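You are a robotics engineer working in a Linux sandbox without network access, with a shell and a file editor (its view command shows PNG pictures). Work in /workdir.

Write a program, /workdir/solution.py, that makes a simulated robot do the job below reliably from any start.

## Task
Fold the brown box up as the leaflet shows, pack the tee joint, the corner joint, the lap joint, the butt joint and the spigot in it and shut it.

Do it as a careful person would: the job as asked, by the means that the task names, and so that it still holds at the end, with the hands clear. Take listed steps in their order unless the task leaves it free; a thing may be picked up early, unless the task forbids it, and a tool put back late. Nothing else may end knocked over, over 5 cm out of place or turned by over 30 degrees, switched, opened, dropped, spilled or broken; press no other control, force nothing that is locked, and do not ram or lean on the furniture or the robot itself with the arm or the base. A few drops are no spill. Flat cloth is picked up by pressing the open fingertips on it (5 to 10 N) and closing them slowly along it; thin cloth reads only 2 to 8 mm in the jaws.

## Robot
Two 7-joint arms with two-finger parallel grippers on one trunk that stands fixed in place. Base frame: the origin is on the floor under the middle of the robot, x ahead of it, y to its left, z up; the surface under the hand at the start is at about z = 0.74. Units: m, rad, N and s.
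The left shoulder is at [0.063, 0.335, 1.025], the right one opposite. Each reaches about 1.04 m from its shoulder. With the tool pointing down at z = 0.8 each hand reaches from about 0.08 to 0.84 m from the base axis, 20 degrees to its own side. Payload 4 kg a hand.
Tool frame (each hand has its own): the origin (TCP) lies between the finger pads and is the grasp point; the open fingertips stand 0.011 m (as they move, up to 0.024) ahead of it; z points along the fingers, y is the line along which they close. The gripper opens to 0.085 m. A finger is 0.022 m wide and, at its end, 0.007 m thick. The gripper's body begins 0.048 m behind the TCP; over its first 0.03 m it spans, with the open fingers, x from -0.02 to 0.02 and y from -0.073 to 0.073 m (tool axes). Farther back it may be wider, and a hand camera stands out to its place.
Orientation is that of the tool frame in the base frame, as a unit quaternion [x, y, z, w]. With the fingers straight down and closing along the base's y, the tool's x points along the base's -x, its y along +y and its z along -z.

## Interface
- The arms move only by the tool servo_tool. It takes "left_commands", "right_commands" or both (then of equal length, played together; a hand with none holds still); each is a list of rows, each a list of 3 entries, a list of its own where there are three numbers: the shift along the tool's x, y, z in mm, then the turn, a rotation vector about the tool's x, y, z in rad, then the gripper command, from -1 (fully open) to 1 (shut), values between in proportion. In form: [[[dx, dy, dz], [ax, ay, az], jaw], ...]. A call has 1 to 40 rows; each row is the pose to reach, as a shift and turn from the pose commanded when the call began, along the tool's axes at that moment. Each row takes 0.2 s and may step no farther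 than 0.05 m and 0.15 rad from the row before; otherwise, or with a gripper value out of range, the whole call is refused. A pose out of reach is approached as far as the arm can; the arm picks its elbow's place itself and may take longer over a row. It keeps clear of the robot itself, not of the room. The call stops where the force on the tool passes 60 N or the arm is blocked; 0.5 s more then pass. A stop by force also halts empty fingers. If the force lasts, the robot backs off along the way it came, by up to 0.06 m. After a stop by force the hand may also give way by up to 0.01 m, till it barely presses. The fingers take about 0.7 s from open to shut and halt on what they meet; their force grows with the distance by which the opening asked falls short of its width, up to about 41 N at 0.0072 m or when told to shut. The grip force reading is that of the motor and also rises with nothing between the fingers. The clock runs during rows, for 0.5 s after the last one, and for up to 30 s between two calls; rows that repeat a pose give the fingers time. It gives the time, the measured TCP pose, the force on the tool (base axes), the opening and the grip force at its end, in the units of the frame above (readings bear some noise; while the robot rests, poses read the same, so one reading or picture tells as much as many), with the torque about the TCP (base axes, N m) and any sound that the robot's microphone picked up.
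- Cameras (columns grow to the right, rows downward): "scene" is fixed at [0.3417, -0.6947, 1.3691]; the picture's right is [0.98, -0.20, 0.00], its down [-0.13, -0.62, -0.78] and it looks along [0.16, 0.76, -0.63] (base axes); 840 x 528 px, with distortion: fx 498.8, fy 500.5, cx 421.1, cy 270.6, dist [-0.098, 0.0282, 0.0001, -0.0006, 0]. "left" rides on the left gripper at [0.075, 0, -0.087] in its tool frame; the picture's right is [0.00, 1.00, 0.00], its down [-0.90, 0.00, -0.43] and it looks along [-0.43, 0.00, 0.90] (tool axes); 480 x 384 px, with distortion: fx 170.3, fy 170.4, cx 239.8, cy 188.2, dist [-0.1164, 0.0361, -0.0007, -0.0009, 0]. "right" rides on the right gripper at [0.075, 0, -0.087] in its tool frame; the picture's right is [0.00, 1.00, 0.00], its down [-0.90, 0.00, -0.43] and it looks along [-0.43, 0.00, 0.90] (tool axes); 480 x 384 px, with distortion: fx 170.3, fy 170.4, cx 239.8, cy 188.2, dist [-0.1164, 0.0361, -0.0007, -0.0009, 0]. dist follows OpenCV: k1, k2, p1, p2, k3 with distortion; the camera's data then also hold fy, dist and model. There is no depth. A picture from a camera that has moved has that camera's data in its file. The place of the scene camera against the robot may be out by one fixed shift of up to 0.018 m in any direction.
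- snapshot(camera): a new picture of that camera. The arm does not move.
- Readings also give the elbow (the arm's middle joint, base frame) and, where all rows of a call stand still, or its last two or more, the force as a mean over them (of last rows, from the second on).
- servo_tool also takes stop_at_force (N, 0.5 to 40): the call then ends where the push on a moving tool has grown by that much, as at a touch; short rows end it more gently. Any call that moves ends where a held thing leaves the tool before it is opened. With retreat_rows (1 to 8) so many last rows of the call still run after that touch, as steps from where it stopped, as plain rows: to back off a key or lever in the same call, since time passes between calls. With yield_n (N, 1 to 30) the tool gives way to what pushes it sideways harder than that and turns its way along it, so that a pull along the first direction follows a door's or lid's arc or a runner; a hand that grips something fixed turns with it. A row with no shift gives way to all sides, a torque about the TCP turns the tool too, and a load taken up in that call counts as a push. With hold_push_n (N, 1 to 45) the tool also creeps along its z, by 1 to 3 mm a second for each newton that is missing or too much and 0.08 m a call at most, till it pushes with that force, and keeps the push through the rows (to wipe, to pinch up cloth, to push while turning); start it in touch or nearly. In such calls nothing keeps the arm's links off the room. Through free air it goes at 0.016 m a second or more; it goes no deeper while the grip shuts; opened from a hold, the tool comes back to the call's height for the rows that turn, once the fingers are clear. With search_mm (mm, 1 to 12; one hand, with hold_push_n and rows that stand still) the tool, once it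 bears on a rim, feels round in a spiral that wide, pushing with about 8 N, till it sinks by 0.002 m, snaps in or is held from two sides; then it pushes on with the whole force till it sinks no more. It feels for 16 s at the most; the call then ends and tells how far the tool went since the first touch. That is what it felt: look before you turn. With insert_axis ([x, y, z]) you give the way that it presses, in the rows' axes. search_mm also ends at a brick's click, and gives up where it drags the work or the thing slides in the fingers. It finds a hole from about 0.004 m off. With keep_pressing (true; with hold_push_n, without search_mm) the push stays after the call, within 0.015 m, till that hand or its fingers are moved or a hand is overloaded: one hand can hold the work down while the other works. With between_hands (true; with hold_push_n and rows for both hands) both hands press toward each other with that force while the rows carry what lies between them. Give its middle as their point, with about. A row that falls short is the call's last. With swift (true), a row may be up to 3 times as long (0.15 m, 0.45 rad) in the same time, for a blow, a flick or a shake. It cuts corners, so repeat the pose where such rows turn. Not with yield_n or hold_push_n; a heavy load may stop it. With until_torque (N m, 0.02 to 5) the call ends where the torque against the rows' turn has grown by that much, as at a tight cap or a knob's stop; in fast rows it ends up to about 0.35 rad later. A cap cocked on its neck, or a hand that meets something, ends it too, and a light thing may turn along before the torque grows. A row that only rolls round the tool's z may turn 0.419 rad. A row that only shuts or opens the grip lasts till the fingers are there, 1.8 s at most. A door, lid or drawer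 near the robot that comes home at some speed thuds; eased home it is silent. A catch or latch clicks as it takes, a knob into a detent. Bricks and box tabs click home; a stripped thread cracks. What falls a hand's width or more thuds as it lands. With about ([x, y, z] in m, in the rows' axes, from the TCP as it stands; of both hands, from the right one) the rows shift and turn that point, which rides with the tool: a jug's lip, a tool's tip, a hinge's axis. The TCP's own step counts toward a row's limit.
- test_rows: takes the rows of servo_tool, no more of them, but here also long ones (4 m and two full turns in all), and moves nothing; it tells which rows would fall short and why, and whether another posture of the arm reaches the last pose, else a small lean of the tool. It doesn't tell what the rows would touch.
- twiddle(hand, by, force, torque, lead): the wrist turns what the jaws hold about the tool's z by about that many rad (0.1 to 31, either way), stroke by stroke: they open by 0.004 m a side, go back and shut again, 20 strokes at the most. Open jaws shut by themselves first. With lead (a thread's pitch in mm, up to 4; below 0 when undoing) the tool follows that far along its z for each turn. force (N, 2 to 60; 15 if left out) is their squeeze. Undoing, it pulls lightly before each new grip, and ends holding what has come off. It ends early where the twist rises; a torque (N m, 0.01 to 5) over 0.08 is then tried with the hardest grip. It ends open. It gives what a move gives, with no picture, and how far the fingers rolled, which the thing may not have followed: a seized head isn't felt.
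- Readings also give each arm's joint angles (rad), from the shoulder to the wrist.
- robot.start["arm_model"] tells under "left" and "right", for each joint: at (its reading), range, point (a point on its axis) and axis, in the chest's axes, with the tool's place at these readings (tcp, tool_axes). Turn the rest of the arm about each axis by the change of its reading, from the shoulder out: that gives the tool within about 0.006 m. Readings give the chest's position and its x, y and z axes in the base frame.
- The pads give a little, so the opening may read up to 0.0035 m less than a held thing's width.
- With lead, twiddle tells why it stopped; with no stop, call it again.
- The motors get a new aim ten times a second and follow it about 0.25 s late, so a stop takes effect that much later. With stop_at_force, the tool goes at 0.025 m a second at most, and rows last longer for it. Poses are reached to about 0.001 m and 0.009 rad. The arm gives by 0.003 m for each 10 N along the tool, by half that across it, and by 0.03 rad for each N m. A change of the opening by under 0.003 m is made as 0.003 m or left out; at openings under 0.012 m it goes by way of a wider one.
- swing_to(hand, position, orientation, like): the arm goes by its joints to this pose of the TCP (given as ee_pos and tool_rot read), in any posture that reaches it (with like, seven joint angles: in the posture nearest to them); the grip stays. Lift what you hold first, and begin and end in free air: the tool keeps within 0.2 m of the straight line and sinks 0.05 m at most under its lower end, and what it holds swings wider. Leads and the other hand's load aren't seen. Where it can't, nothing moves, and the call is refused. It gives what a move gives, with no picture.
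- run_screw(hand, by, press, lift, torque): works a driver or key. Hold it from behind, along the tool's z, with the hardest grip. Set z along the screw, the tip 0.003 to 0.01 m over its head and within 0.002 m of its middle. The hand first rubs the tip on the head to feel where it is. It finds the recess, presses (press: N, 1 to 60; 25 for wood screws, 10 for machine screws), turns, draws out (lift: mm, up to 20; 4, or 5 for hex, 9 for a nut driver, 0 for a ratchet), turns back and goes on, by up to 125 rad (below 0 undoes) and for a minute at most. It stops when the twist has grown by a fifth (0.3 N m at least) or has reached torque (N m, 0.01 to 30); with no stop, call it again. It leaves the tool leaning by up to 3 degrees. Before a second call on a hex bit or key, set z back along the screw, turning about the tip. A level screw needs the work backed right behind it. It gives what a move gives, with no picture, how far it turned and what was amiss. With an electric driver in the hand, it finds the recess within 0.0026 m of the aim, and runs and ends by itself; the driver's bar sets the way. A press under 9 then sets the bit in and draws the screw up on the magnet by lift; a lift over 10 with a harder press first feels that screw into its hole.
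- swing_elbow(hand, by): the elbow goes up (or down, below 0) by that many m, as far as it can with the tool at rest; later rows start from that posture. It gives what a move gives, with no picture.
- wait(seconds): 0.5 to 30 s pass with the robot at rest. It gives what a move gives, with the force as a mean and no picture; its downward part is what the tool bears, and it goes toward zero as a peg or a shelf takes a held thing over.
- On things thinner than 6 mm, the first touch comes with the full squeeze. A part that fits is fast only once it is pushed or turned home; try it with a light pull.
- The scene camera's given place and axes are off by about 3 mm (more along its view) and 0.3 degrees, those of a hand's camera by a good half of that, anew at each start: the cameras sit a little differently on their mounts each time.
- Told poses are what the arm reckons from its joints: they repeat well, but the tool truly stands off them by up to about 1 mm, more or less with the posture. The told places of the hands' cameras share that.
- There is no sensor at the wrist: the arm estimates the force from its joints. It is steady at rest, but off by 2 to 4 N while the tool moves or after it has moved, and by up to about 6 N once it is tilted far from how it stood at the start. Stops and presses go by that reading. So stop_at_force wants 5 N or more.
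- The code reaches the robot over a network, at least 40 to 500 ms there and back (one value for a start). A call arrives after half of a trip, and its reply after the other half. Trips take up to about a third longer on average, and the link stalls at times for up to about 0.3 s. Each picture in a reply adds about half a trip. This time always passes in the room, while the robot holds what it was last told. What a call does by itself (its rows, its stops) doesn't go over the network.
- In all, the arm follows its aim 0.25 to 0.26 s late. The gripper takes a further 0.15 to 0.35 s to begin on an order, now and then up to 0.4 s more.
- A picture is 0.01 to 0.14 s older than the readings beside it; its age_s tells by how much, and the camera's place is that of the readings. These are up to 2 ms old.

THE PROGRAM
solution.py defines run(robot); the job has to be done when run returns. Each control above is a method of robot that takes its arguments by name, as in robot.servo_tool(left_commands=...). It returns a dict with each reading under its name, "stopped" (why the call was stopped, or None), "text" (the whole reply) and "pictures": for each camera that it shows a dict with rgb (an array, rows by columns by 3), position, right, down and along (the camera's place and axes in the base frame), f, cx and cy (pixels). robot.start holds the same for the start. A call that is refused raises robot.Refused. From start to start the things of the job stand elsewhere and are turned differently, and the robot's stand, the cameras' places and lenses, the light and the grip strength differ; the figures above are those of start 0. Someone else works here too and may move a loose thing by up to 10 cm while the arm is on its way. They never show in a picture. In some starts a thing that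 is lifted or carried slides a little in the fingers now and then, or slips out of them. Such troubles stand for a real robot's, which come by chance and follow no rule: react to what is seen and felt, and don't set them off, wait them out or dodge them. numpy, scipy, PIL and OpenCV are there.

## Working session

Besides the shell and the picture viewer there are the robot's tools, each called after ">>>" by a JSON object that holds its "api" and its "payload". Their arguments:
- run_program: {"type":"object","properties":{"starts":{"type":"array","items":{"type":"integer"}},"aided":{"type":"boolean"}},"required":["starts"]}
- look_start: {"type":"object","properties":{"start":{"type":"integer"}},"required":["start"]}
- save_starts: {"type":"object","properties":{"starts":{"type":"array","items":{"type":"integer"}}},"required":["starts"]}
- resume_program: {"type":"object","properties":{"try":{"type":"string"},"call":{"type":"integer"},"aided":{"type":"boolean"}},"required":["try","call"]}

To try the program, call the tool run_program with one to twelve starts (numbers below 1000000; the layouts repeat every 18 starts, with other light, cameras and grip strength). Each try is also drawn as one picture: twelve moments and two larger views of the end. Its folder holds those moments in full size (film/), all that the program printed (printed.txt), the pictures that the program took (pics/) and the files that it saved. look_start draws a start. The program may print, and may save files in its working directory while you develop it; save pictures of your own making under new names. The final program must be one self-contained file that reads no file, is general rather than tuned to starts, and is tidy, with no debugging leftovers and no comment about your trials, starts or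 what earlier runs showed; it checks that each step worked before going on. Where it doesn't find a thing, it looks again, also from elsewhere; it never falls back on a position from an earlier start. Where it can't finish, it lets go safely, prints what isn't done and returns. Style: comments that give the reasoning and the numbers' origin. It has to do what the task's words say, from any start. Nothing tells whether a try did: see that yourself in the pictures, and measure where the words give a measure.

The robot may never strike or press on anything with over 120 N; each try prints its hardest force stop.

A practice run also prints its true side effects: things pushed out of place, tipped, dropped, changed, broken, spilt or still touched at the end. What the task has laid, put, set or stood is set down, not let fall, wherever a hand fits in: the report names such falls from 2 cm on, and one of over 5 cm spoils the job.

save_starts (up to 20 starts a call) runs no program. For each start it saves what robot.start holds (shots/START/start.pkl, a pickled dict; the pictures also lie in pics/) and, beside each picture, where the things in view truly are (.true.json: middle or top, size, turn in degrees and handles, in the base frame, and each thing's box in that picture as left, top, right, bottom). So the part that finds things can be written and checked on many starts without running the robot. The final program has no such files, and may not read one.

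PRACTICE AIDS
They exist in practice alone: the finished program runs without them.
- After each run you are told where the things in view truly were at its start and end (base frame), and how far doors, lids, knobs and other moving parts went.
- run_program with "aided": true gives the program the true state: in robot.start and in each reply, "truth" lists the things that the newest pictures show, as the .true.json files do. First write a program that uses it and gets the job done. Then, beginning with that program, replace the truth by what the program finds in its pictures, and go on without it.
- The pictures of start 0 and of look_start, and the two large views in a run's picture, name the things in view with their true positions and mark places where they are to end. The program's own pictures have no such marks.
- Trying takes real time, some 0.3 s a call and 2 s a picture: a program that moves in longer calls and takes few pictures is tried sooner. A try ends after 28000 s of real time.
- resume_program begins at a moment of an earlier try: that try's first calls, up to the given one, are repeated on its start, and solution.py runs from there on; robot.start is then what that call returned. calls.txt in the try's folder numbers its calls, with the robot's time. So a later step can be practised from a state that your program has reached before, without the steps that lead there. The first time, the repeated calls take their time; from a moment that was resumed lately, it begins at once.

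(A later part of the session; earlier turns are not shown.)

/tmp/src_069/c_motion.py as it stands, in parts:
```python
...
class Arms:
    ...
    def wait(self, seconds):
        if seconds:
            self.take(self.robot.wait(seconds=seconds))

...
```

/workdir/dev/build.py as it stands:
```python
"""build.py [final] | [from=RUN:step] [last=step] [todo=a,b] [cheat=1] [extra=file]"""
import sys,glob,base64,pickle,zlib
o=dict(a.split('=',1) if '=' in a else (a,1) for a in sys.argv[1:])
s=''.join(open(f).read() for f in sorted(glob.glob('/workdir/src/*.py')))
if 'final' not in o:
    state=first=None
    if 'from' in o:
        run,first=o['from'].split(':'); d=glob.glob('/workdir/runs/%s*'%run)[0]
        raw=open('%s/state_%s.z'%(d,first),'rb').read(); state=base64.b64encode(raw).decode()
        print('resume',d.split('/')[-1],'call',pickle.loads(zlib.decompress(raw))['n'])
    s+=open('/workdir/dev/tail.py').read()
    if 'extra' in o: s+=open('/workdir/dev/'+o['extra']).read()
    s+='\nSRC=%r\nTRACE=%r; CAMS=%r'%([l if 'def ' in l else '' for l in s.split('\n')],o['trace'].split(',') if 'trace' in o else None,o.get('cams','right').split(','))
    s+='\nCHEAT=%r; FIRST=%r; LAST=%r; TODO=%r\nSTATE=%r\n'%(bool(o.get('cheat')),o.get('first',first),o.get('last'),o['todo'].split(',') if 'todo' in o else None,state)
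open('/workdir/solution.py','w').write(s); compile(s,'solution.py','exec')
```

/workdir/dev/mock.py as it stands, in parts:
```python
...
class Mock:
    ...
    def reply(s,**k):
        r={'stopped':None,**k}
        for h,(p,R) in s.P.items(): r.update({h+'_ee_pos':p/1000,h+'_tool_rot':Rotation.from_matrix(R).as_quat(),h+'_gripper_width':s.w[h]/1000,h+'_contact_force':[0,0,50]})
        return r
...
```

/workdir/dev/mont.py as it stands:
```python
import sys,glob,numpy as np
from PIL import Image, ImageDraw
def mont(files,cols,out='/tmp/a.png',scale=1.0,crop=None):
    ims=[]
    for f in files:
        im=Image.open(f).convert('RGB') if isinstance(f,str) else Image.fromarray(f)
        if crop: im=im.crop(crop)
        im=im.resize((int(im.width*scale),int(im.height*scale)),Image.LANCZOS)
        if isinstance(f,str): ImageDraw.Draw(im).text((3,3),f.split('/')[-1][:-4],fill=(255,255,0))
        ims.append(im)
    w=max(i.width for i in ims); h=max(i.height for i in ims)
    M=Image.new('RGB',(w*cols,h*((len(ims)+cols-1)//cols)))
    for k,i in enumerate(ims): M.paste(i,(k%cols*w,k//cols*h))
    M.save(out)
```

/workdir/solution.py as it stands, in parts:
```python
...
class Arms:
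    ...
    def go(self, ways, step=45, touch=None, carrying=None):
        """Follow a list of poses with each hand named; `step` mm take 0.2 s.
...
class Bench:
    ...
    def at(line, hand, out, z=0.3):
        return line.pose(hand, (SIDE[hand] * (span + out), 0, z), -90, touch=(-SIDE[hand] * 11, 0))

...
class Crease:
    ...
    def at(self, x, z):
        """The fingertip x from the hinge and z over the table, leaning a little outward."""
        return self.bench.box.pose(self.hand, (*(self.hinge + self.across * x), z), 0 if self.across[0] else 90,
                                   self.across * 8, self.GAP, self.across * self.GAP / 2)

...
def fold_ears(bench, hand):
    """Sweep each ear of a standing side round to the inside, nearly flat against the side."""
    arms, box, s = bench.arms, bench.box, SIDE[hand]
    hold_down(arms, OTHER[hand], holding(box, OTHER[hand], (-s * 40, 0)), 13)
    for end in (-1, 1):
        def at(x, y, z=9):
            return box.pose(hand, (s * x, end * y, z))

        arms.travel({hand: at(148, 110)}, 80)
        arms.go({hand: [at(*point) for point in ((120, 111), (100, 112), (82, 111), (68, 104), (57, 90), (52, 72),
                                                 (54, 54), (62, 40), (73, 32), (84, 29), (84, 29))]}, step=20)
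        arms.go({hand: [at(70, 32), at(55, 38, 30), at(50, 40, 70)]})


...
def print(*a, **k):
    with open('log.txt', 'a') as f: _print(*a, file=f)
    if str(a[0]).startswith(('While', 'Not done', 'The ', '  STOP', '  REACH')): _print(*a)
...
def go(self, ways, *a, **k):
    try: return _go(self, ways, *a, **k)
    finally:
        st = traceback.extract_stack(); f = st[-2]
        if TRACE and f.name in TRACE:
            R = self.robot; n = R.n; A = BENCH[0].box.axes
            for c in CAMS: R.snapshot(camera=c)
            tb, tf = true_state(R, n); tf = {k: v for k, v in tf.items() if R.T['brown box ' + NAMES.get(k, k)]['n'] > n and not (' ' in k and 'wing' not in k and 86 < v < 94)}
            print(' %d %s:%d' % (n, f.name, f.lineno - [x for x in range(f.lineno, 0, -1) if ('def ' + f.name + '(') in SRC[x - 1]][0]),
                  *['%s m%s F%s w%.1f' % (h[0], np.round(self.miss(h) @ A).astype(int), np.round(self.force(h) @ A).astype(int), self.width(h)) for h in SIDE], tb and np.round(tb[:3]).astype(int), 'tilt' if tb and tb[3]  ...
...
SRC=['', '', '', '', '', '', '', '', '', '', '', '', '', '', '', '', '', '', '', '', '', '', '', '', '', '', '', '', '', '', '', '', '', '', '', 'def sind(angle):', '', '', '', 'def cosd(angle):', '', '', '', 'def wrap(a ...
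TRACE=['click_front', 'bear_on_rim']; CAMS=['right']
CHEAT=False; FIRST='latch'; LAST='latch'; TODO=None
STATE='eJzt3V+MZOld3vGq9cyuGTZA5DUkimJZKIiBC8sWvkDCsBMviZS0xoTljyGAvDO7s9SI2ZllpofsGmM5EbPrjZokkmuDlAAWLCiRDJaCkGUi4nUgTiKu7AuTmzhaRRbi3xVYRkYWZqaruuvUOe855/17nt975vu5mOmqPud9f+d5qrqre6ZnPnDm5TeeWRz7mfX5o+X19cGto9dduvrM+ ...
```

```bash
cd /workdir; cat runs/078_start140/log.txt | cut -c1-170 | sed -n 1,50p
```

```text
== latch 115 real 0
 127 click_front:8 r m[0 0 0] F[ 0  0 -1] w0.0 l m[ 0 -1  1] F[ 0 -2  2] w12.2 [449   0   0] tilt front=91 rim=48 inner=127
 129 bear_on_rim:6 r m[-1  8 17] F[ 4  3 32] w0.0 l m[ 0 -1  1] F[-3 -4 -2] w9.3 [450   0  -1] tilt front=91 rim=58 inner=121
 131 bear_on_rim:9 r m[-1  7 13] F[ 3  4 25] w0.0 l m[ 0 -1  1] F[-3 -4 -2] w9.3 [450   0  -1] tilt front=90 rim=59 inner=120
 133 bear_on_rim:9 r m[-1  9 23] F[ 6  3 44] w0.0 l m[ 0 -1  0] F[-4 -3 -2] w9.3 [450   0  -1] tilt front=90 rim=61 inner=119
 135 click_front:12 r m[-1  9 22] F[ 6  4 42] w0.0 l m[-1 -1 -2] F[-2 -2 -2] w9.6 [450   0  -1]  front=90 rim=71 inner=109
 137 bear_on_rim:9 r m[-1 10 27] F[ 8  2 52] w0.0 l m[-1 -1 -2] F[-3 -3 -2] w9.6 [450   0  -1]  front=90 rim=71 inner=109
 139 click_front:14 r m[-2 10 27] F[ 7  2 52] w0.0 l m[ 0 -1  1] F[ 1 -3 -2] w13.1 [450   0  -1]  front=90 rim=73 inner=105
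  HEARD 142 click, click
 142 click_front:8 r m[-2 10 25] F[ 6  4 48] w0.0 l m[ 0 -2  0] F[ 1 -4 -2] w9.6 [449   1  -1] tilt front=90 rim=90 inner=91
 144 bear_on_rim:9 r m[-2 11 27] F[ 7  4 52] w0.0 l m[ 0 -2  0] F[ 1 -4 -2] w9.6 [449   1  -1] tilt front=90 rim=91 inner=89
 146 click_front:12 r m[-2 11 27] F[ 7  4 52] w0.0 l m[ 0 -2  0] F[ 2 -5 -2] w9.6 [449   1  -1]  front=90 rim=95 inner=86
 148 bear_on_rim:9 r m[-2 11 27] F[ 7  4 52] w0.0 l m[ 0 -2  0] F[ 2 -5 -2] w9.6 [449   1  -1]  front=90 rim=95 inner=86
 150 click_front:14 r m[-3 10 27] F[ 7  2 53] w0.0 l m[ 0 -1  1] F[ 2 -2 -2] w13.4 [449   1  -1] tilt front=90 rim=95 inner=85
 152 click_front:18 r m[-1  0  1] F[ 1 -1 -2] w0.0 l m[0 0 0] F[ 2 -2 -2] w13.4 [449   1  -1]  front=89 rim=93 inner=86
 154 click_front:19 r m[0 1 0] F[ 1 -1 -1] w0.0 l m[0 0 0] F[ 2 -2 -2] w30.4 [449   1  -1]  front=89 rim=93 inner=86
look 159 t=339 [448.2   0.8] -1.1 front=89 n 370 0 | err [-0.8 -0.2] -0.1  front=89 rim=93 inner=86 rs=91 rbe=92 rfe=90 ls=92 lbe=89 lfe=90
real 83
```

```bash
cd /workdir; grep -n "" runs/067_start143/log.txt | sed -n 1,30p | cut -c1-260; echo; grep -n "" runs/067_start140/log.txt | sed -n 1,20p | cut -c1-200; grep -n "STOP\|While" runs/056_start115/log.txt runs/061_start115/log.txt | cut -c1-250
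```

```text
1:== place_blank 0 real 0
2:survey 17 [519.4 -52.2 739.6] 13.5 limits 337.5 840.0 [403. 211.] [ 485. -321.] [484. 306.] [ 671. -234.] [681. 233.]
3:look 21 t=37 [519.6 -51.8] 13.1  n 277 0 | err [1.6 0.2] -0.9  
4:look 29 t=56 [470.2  -0.2] 0.0  n 255 0 | err [ 1.2 -0.2] 0.0  
5:== fold_sides 29 real 83
6:look 40 t=91 [470.6  -0.9] 0.3 right side=97 n 277 3 | err [ 1.6 -0.9] 0.3  rs=93 rbe=-36 rfe=-36
7:look 51 t=126 [470.7  -0.6] 0.2 left side=96 n 266 6 | err [ 1.7 -0.6] 0.2  rs=93 rbe=-36 rfe=-36 ls=93 lbe=-35 lfe=-35
8:== fold_all_ears 51 real 186
9:look 63 t=148 [471.  -1.] 0.2 left front ear=80 left back ear=89 n 277 5 | err [ 2. -0.] 0.2  rs=93 rbe=-36 rfe=-36 ls=86 lbe=89 lfe=89
10:  STOP 70 stopped in row 9 (left hand): the force on the tool passed its limit at 60 N (the readings are from after the stop); the commanded pose is now the mea
11:While folding the right ears: stopped in row 9 (left hand): the force on the tool passed its limit at 60 N (the readings are from after the stop); the commanded pose is now the measured one
12:  aim off right [ 0.3 -2.2  0.2 -0.4 -0.6  0.2  0. ]
13:  moved 63-75 lap jo [677. 231.] [680. 247. 748.] 
14:look 76 t=175 [479.6  14.8] 4.2 right front ear=108 right back ear=120 n 24 117 | err [  8.6 -22.2] -13.8  rs=92 rbe=-36 rfe=49 ls=86 lbe=88 lfe=88
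15:survey 88 [473.3  36.6 739.6] 17.7 limits 337.5 605.0 [403. 211.] [ 485. -321.] [485. 306.] [ 671. -234.] [685. 250.]
16:look 92 t=199 [473.4  37. ] 17.3 right front ear=45 right back ear=54 n 307 0 | err [2.4 0. ] -0.7  rs=92 rbe=-36 rfe=49 ls=86 lbe=88 lfe=88
17:survey 104 [473.1  36.7 739.6] 17.7 limits 337.5 840.0 [403. 211.] [ 485. -321.] [485. 306.] [ 671. -234.] [685. 250.]
18:  moved 109-118 corner [400. 209.] [396. 243. 750.] 
19:  moved 120-137 lap jo [680. 247.] [700. 286. 748.] 
20:look 138 t=286 [473.2  36.9] 17.5 right front ear=78 right back ear=90 n 295 0 | err [ 2.2 -0.1] -0.5  rs=83 rbe=89 rfe=89 ls=86 lbe=88 lfe=88
21:look 144 t=293 [472.9  36.3] 17.5  n 347 0 | err [1.9 0.3] -0.5  rs=92 rbe=89 rfe=89 ls=92 lbe=88 lfe=88
22:== fold_front 144 real 413
23:  STOP 147 stopped in row 5 (right hand): the held thing left the tool; the commanded pose is now the measured one
24:  aim off left [ 0.2 -1.4 -1.6 -0.2  0.2  0.2  0. ]
25:look 160 t=328 [470.9  39.8] 17.9 front=33 inner=62 n 365 0 | err [ 1.9 -0.2] -0.1  front=36 inner=57 rs=92 rbe=89 rfe=89 ls=92 lbe=88 lfe=89
26:== latch 160 real 478
27:  HEARD 179 click, click
28:  STOP 183 stopped in row 12 (right hand): the force on the tool passed its limit at 60 N (the readings are from after the stop); the commanded pose is now the m
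29:While locking the front wall: stopped in row 12 (right hand): the force on the tool passed its limit at 60 N (the readings are from after the stop); the commanded pose is now the measured one
30:look 189 t=399 [466.8  35.6] 13.1 front=95 n 342 3 | err [ 1.8 -0.4] 0.1  front=89 rim=93 inner=86 rs=92 rbe=89 rfe=90 ls=92 lbe=88 lfe=90

1:== place_blank 0 real 0
2:survey 17 [577.2  -7.6 739.8] -82.7 limits 332.5 757.5 [422. 317.] [ 439. -247.] [453. 393.] [ 650. -373.] [673. 335.]
3:  moved 22-31 spigot [ 438. -251.] [ 406. -283.  750.] 
4:look 32 t=63 [577.6  -7.8] -82.9  n 425 0 | err [-0.4  0.2] 0.1  
5:look 40 t=85 [450.8  47.4] -52.0  n 321 0 | err [-0.2  0.4] 0.0  
6:look 48 t=108 [453.1   0.2] -0.2  n 198 0 | err [0.1 0.2] -0.2  
7:== fold_sides 48 real 163
8:look 59 t=143 [453.1  -0.8] -0.1 right side=95 n 246 2 | err [ 0.1 -0.8] -0.1  rs=92 rbe=-33 rfe=-33
9:look 70 t=178 [453.1  -0.3] -0.1 left side=96 n 243 5 | err [ 0.1 -0.3] -0.1  rs=92 rbe=-33 rfe=-33 ls=93 lbe=-35 lfe=-35
10:== fold_all_ears 70 real 259
11:look 82 t=199 [453.5  -0.7] -0.1 left front ear=81 left back ear=86 n 242 3 | err [-0.5  0.3] -0.1  rs=92 rbe=-33 rfe=-33 ls=83 lbe=89 lfe=89
12:look 94 t=221 [453.4  -0.8] -0.0 right front ear=82 right back ear=90 n 244 0 | err [-0.6  0.2] -0.0  rs=82 rbe=92 rfe=89 ls=83 lbe=89 lfe=89
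13:look 100 t=230 [453.2  -1. ] -0.0  n 300 0 | err [ 0.2 -0. ] -0.0  rs=92 rbe=92 rfe=89 ls=92 lbe=89 lfe=89
14:== fold_front 100 real 341
15:look 115 t=263 [451.7   0.5] -0.0 front=35 inner=0 n 294 0 | err [-0.3  0.5] -0.0  front=35 inner=58 rs=92 rbe=92 rfe=89 ls=92 lbe=89 lfe=89
16:== latch 115 real 396
17:While locking the front wall: the left hand reads 16 mm, not 6 to 16
18:look 133 t=312 [465.9  41.2] -0.5 front=72 n 246 1 | err [-0.1 -0.8] -0.5  front=52 rim=22 inner=80 rs=92 rbe=92 rfe=89 ls=92 lbe=88 lfe=89
19:survey 145 [452.5  41.7 739.8] -0.1 limits 332.5 755.0 [ 407. -279.] [422. 318.] [453. 393.] [ 650. -373.] [673. 335.]
20:While locking the front wall: the left hand reads 50 mm, not 6 to 16
runs/056_start115/log.txt:14:  STOP 105 stopped in row 8 (left hand): the force on the tool passed its limit at 60 N (the readings are from after the stop); the commanded pose is now the mea
runs/056_start115/log.txt:15:While folding the right ears: stopped in row 8 (left hand): the force on the tool passed its limit at 60 N (the readings are from after the stop); the commanded pose is now the measured one
runs/056_start115/log.txt:21:  STOP 144 stopped in row 4 (right hand): the held thing left the tool; the commanded pose is now the measured one
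runs/061_start115/log.txt:14:  STOP 130 stopped in row 3 (right hand): the held thing left the tool; the commanded pose is now the measured one
runs/061_start115/log.txt:15:While raising the front wall: the right hand reads 0 mm, not 1.5 to 8
```

```bash
cd /workdir; ls runs/067_start143/film; sed -n 62,72p runs/067_start143/calls.txt; python3 dev/build.py from=067_start143:fold_all_ears last=fold_all_ears trace=fold_ears,hold_down,travel cams=right,scene; cat > /tmp/p.py <<'E'
s=open('/workdir/solution.py').read()
s=s.replace("""        arms.go({hand: [at(*point) for point in ((120, 111), (100, 112), (82, 111), (68, 104), (57, 90), (52, 72),
                                                 (54, 54), (62, 40), (73, 32), (84, 29), (84, 29))]}, step=20)
""","""        P = ((120, 111), (100, 112), (82, 111), (68, 104), (57, 90), (52, 72), (54, 54), (62, 40), (73, 32), (84, 29), (84, 29))
        for Q in ([P[:3], P[3:4], P[4:5], P[5:6], P[6:7], P[7:]] if hand == 'right' and end < 0 else [P]):
            arms.go({hand: [at(*point) for point in Q]}, step=20)
            print('     elbows', arms.reply['left_elbow'], arms.reply['right_elbow'], arms.reply['left_joint angles'], arms.reply['right_joint angles'])
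""").replace("TRACE=['fold_ears', 'hold_down', 'travel']","TRACE=['fold_ears']").replace("if 'def ' in l","if 'def ' in l")
s=s.replace("[x for x in range(f.lineno, 0, -1) if ('def ' + f.name + '(') in SRC[x - 1]][0]","0")
open('/workdir/solution.py','w').write(s)
E
python3 /tmp/p.py; grep -c "elbows" solution.py
```

```text
00_0s.png
01_36s.png
02_60s.png
03_101s.png
04_136s.png
05_194s.png
06_245s.png
07_347s.png
08_432s.png
09_612s.png
10_716s.png
11_823s.png
62 148.2 s snapshot
63 148.4 s snapshot
64 151.6 s servo_tool
65 153.2 s servo_tool
66 155.4 s servo_tool
67 158.6 s servo_tool
68 159.9 s servo_tool
69 161.9 s servo_tool
70 164.3 s servo_tool
71 168.2 s servo_tool
72 172.2 s servo_tool
resume 067_start143 call 51
1
```

>>> {"api": "resume_program", "payload": {"try": "067_start143", "call": 51, "aided": true}}

```text
start 143: the program ran to its end; ended at 186 s after 61 calls; force stops 0; side effects: none; picture: runs/079_start143/film.png
truly, at the start (base frame, m): brown box middle [0.518, -0.052, 0.741], turned -76.0 degrees; tee joint middle [0.481, 0.307, 0.75], turned -178.0 degrees; brown box inside top [0.52, -0.052, 0.743], turned -76.0 degrees; corner joint middle [0.4, 0.209, 0.75], turned 152.0 degrees; lap joint middle [0.677, 0.231, 0.748], turned -16.0 degrees; butt joint middle [0.483, -0.32, 0.747], turned 116.0 degrees; spigot middle [0.672, -0.237, 0.75], turned -49.0 degrees; brown box right side middle [0.548, -0.174, 0.741], turned to 0.0 degrees (shut 90.0, open 0.0); brown box right front ear middle [0.453, -0.197, 0.741], turned to -0.0 degrees (shut 90.0, open 0.0); brown box right back ear middle [0.64, -0.152, 0.741], turned to 0.0 degrees (shut 90.0, open 0.0); brown box front wall middle [0.425, -0.075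, 0.741], turned to -0.0 degrees (shut 90.0, open 0.0); brown box wall top middle [0.399, -0.081, 0.741], turned to -0.0 degrees (shut 90.0, open 0.0); brown box inner wall middle [0.373, -0.087, 0.741], turned to -0.0 degrees (shut 90.0, open 0.0); brown box back wall middle [0.612, -0.03, 0.741], turned to -0.0 degrees (shut 90.0, open 0.0); brown box left side middle [0.489, 0.07, 0.741], turned to 0.0 degrees (shut 90.0, open 0.0); brown box left back ear middle [0.581, 0.092, 0.741], turned to 0.0 degrees (shut 90.0, open 0.0)
truly, at the end (base frame, m): brown box middle [0.469, -0.001, 0.741], turned -90.0 degrees; tee joint middle [0.481, 0.307, 0.75], turned -178.0 degrees; brown box inside top [0.471, -0.001, 0.743], turned -90.0 degrees; corner joint middle [0.4, 0.209, 0.75], turned 152.0 degrees; lap joint middle [0.677, 0.231, 0.748], turned -16.0 degrees; butt joint middle [0.483, -0.32, 0.747], turned 116.0 degrees; spigot middle [0.672, -0.237, 0.75], turned -49.0 degrees; brown box right side middle [0.47, -0.102, 0.766], turned to 91.9 degrees (shut 90.0, open 0.0); brown box left side middle [0.468, 0.1, 0.766], turned to 91.9 degrees (shut 90.0, open 0.0); brown box left back ear middle [0.536, 0.073, 0.765], turned to 90.3 degrees (shut 90.0, open 0.0); brown box right back ear middle [0.538, -0.074, 0.765], turned to 90.4 degrees (shut 90.0, open 0.0); brown box right front ear middle [0.402, -0.073, 0.765], turned to 90.6 degrees (shut 90.0, open 0.0); brown box left front ear middle [0.4, 0.07, 0.765], turned to 90.2 degrees (shut 90.0, open 0.0); brown box back wall middle [0.565, 0.0, 0.742], turned to 0.0 degrees (shut 90.0, open 0.0); brown box left lid wing middle [0.657, 0.116, 0.742], turned to 0.0 degrees (shut 90.0, open 0.0); brown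 box right lid wing middle [0.659, -0.115, 0.742], turned to 0.0 degrees (shut 90.0, open 0.0)
truly, parts that move: brown box right side turns from 90 (shut) to 0 (open) degrees: 0 at the start, -0.1 to 156.8 on the way, 91.9 at the end; brown box right front ear turns from 90 (shut) to 0 (open) degrees: -0 at the start, -65.9 to 172 on the way, 90.6 at the end; brown box right back ear turns from 90 (shut) to 0 (open) degrees: 0 at the start, -65.8 to 172 on the way, 90.4 at the end; brown box front wall turns from 90 (shut) to 0 (open) degrees: -0 at the start, -0 to -0 on the way, -0 at the end; brown box wall top turns from 90 (shut) to 0 (open) degrees: -0 at the start, -0 to 0.4 on the way, 0.4 at the end; brown box inner wall turns from 90 (shut) to 0 (open) degrees: -0 at the start, -0 to -0 on the way, 0 at the end; brown box back wall turns from 90 (shut) to 0 (open) degrees: -0 at the start, -0.2 to 0.2 on the way, 0 at the end; brown box left side turns from 90 (shut) to 0 (open) degrees: 0 at the start, -0.1 to 156.1 on the way, 91.9 at the end
```

```bash
cd /workdir; cat runs/079_start143/log.txt | cut -c1-230 | sed -n 1,50p
```

```text
== fold_all_ears 51 real 0
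 55 fold_ears:934 r m[-3  4 13] F[ 0 -1 25] w0.0 l m[1 0 0] F[3 1 2] w0.0 [469   0   0]  rbe=-36 rfe=-36 ls=86 lbe=-35 lfe=172
     elbows [0.3099, 0.206, 1.3399] [0.3528, -0.2731, 1.3212] [0.478, 0.726, -0.136, 1.824, 0.157, 0.597, -2.285] [0.213, 0.794, -0.349, 1.838, -0.103, 0.386, -1.913]
 58 fold_ears:936 r m[-3  4 13] F[ 0 -1 24] w0.0 l m[0 0 0] F[1 0 0] w0.0 [469   0   0]  rbe=-36 rfe=-36 ls=84
 62 fold_ears:934 r m[-3  4 13] F[ 0 -1 24] w0.0 l m[0 0 1] F[1 1 2] w0.0 [469   0   0]  rbe=-36 rfe=-36 ls=86 lbe=172
     elbows [0.3349, 0.2099, 1.3199] [0.3528, -0.2731, 1.3212] [0.429, 0.796, -0.126, 1.642, 0.134, 0.707, -2.192] [0.213, 0.794, -0.349, 1.838, -0.103, 0.386, -1.913]
 65 fold_ears:936 r m[-3  4 13] F[ 0 -1 25] w0.0 l m[0 0 0] F[0 3 1] w0.0 [469   0   0]  rbe=-36 rfe=-36 ls=85
look 71 t=149 [470.9  -0.8] 0.1 left front ear=81 left back ear=91 n 281 5 | err [ 1.9 -0.8] 0.1  rs=93 rbe=-36 rfe=-36 ls=85 lbe=90 lfe=90
 75 fold_ears:934 r m[-1  0  0] F[ 3 -2  0] w0.0 l m[ 3  4 13] F[ 2  0 24] w0.0 [469   0   0]  rbe=-36 rfe=45 ls=85
     elbows [0.3478, 0.2611, 1.324] [0.2679, -0.1902, 1.3631] [0.255, 0.784, -0.29, 1.834, -0.206, 0.398, -1.838] [0.614, 0.641, -0.099, 2.042, 0.129, 0.466, -2.384]
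 78 fold_ears:934 r m[0 0 0] F[ 2 -3 -1] w0.0 l m[ 3  4 13] F[ 2  0 24] w0.0 [469   0   0]  rfe=65 ls=85
     elbows [0.3478, 0.2611, 1.324] [0.271, -0.183, 1.3582] [0.255, 0.784, -0.29, 1.834, -0.206, 0.398, -1.838] [0.628, 0.658, -0.099, 1.997, 0.122, 0.492, -2.388]
 81 fold_ears:934 r m[0 0 0] F[ 0 -3  0] w0.0 l m[ 3  4 13] F[ 2  0 24] w0.0 [469   0   0]  rfe=84 ls=85
     elbows [0.3478, 0.2611, 1.324] [0.2791, -0.1822, 1.352] [0.255, 0.784, -0.29, 1.834, -0.206, 0.398, -1.838] [0.616, 0.681, -0.117, 1.936, 0.138, 0.534, -2.398]
 84 fold_ears:934 r m[0 0 0] F[ 1 -3  1] w0.0 l m[ 3  4 13] F[ 2  0 24] w0.0 [469   0   0]  rfe=108 ls=85
     elbows [0.3478, 0.2611, 1.324] [0.287, -0.181, 1.3458] [0.255, 0.784, -0.29, 1.834, -0.206, 0.396, -1.838] [0.6, 0.703, -0.117, 1.876, 0.133, 0.571, -2.374]
 87 fold_ears:934 r m[0 0 0] F[ 0 -3  0] w0.0 l m[ 3  4 13] F[ 2  1 24] w0.0 [469   0   0]  rfe=128 ls=85
     elbows [0.3478, 0.2611, 1.324] [0.2961, -0.185, 1.3409] [0.255, 0.784, -0.29, 1.834, -0.206, 0.396, -1.838] [0.571, 0.723, -0.119, 1.829, 0.131, 0.599, -2.342]
 90 fold_ears:934 r m[0 0 0] F[-2 -2  2] w0.0 l m[ 3  4 13] F[ 2  0 24] w0.0 [469   0   0]  rs=82 rbe=-36 rfe=172 ls=85
     elbows [0.3478, 0.2611, 1.324] [0.309, -0.205, 1.3399] [0.255, 0.784, -0.29, 1.834, -0.206, 0.398, -1.838] [0.483, 0.726, -0.12, 1.82, 0.133, 0.604, -2.257]
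 93 fold_ears:936 r m[-1  0  0] F[ 1  0 -1] w0.0 l m[ 3  4 13] F[ 2  0 24] w0.0 [469   0   0]  rs=82 ls=85
 97 fold_ears:934 r m[-1 -1  0] F[-2 -1  0] w0.0 l m[ 3  4 13] F[ 2  0 24] w0.0 [469   0   0]  rs=86 rbe=172 ls=85
     elbows [0.3478, 0.2611, 1.324] [0.336, -0.2109, 1.3189] [0.255, 0.784, -0.288, 1.834, -0.208, 0.398, -1.838] [0.426, 0.798, -0.129, 1.639, 0.134, 0.712, -2.19]
 100 fold_ears:936 r m[ 0  0 -1] F[ 0 -1  1] w0.0 l m[ 3  4 13] F[ 2  0 24] w0.0 [469   0   0]  rs=86 ls=85
look 106 t=179 [470.9  -0.7] 0.1 right front ear=86 right back ear=85 n 276 0 | err [ 1.9 -0.7] 0.1  rs=86 rbe=90 rfe=91 ls=85 lbe=90 lfe=90
look 112 t=186 [470.6  -1.1] 0.3  n 335 0 | err [ 1.6 -0.1] 0.3  rs=92 rbe=90 rfe=91 ls=92 lbe=90 lfe=90
real 82
```

```bash
cd /workdir; cat > solution.py <<'E'
import numpy as np
def run(robot):
    r = robot.wait(seconds=0.5)
    for k in ('left_ee_pos','right_ee_pos','left_contact_force','right_contact_force','left_elbow','right_elbow','left_joint angles','right_joint angles'): print(k, r[k])
    for c in ('scene','right','left'):
        o = robot.snapshot(camera=c)
    print([(t['name'][10:], t.get('now', t.get('centre')), t.get('yaw','')) for t in o['truth'] if t['name'].startswith('brown')])
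E
```

```text
(no output)
```

>>> {"api": "resume_program", "payload": {"try": "067_start143", "call": 69, "aided": true}}

```text
start 143: the program ran to its end; ended at 164 s after 4 calls; force stops 0; side effects: sample box is still touched; picture: runs/080_start143/film.png
truly, at the start (base frame, m): brown box middle [0.518, -0.052, 0.741], turned -76.0 degrees; tee joint middle [0.481, 0.307, 0.75], turned -178.0 degrees; brown box inside top [0.52, -0.052, 0.743], turned -76.0 degrees; corner joint middle [0.4, 0.209, 0.75], turned 152.0 degrees; lap joint middle [0.677, 0.231, 0.748], turned -16.0 degrees; butt joint middle [0.483, -0.32, 0.747], turned 116.0 degrees; spigot middle [0.672, -0.237, 0.75], turned -49.0 degrees; brown box right side middle [0.548, -0.174, 0.741], turned to 0.0 degrees (shut 90.0, open 0.0); brown box right front ear middle [0.453, -0.197, 0.741], turned to -0.0 degrees (shut 90.0, open 0.0); brown box right back ear middle [0.64, -0.152, 0.741], turned to 0.0 degrees (shut 90.0, open 0.0); brown box front wall middle [0.425, -0.075, 0.741], turned to -0.0 degrees (shut 90.0, open 0.0); brown box wall top middle [0.399, -0.081, 0.741], turned to -0.0 degrees (shut 90.0, open 0.0); brown box inner wall middle [0.373, -0.087, 0.741], turned to -0.0 degrees (shut 90.0, open 0.0); brown box back wall middle [0.612, -0.03, 0.741], turned to -0.0 degrees (shut 90.0, open 0.0); brown box left side middle [0.489, 0.07, 0.741], turned to 0.0 degrees (shut 90.0, open 0.0); brown box left back ear middle [0.581, 0.092, 0.741], turned to 0.0 degrees (shut 90.0, open 0.0)
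truly, at the end (base frame, m): brown box middle [0.5, -0.005, 0.741], turned -74.0 degrees; tee joint middle [0.481, 0.307, 0.75], turned -178.0 degrees; brown box inside top [0.502, -0.004, 0.743], turned -74.0 degrees; corner joint middle [0.4, 0.209, 0.75], turned 152.0 degrees; lap joint middle [0.677, 0.231, 0.748], turned -16.0 degrees; butt joint middle [0.483, -0.32, 0.747], turned 116.0 degrees; spigot middle [0.672, -0.237, 0.75], turned -49.0 degrees; brown box left side middle [0.472, 0.095, 0.766], turned to 85.6 degrees (shut 90.0, open 0.0); brown box left front ear middle [0.413, 0.048, 0.768], turned to 88.7 degrees (shut 90.0, open 0.0); brown box right back ear middle [0.619, -0.093, 0.766], turned to -35.9 degrees (shut 90.0, open 0.0); brown box right side middle [0.528, -0.102, 0.766], turned to 90.3 degrees (shut 90.0, open 0.0); brown box left back ear middle [0.545, 0.088, 0.767], turned to 88.5 degrees (shut 90.0, open 0.0); brown box front wall middle [0.408, -0.031, 0.742], turned to 0.3 degrees (shut 90.0, open 0.0); brown box back wall middle [0.592, 0.022, 0.742], turned to 0.1 degrees (shut 90.0, open 0.0); brown box wall top middle [0.381, -0.038, 0.742], turned to 0.9 degrees (shut 90.0, open 0.0); brown box right front ear middle [0.438, -0.105, 0.765], turned to 49.4 degrees (shut 90.0, open 0.0)
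truly, parts that move: brown box right side turns from 90 (shut) to 0 (open) degrees: 0 at the start, 0 to 94 on the way, 90.3 at the end; brown box right front ear turns from 90 (shut) to 0 (open) degrees: -0 at the start, -36.2 to 94 on the way, 49.4 at the end; brown box right back ear turns from 90 (shut) to 0 (open) degrees: 0 at the start, -36.3 to 0 on the way, -35.9 at the end; brown box front wall turns from 90 (shut) to 0 (open) degrees: -0 at the start, -0 to 0.3 on the way, 0.3 at the end; brown box wall top turns from 90 (shut) to 0 (open) degrees: -0 at the start, -0 to 1.4 on the way, 0.9 at the end; brown box inner wall turns from 90 (shut) to 0 (open) degrees: -0 at the start, -0 to -0 on the way, -0 at the end; brown box back wall turns from 90 (shut) to 0 (open) degrees: -0 at the start, -0 to 0.1 on the way, 0.1 at the end; brown box left side turns from 90 (shut) to 0 (open) degrees: 0 at the start, 0 to 92.9 on the way, 85.6 at the end
left_ee_pos [0.4762, 0.0355, 0.7687]
right_ee_pos [0.5808, -0.1481, 0.7722]
left_contact_force [7.1, -3.4, 18.7]
right_contact_force [-1.4, -0.3, 0.3]
left_elbow [0.3489, 0.2621, 1.3229]
right_elbow [0.3741, -0.2522, 1.2938]
left_joint angles [0.251, 0.787, -0.291, 1.827, -0.199, 0.391, -1.836]
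right_joint angles [0.26, 0.878, -0.131, 1.447, 0.136, 0.826, -2.005]
[('', [0.5, -0.005, 0.741], -74.0), ('inside', None, -74.0), ('left side', 85.6, ''), ('left front ear', 88.7, ''), ('right back ear', -35.9, ''), ('right side', 90.3, ''), ('left back ear', 88.5, ''), ('front wall', 0.3, ''), ('back wall', 0.1, ''), ('wall top', 0.9, ''), ('right front ear', 49.4, '')]
```

```bash
cd /workdir; python3 - <<'E'
import sys,glob; sys.path.insert(0,'dev')
from mont import mont
fs=sorted(glob.glob('runs/080*/pics/*.png'))[-3:]; print(fs)
mont(fs,2,scale=0.9)
E
```

```text
['runs/080_start143/pics/097_scene.png', 'runs/080_start143/pics/098_right.png', 'runs/080_start143/pics/099_left.png']
```

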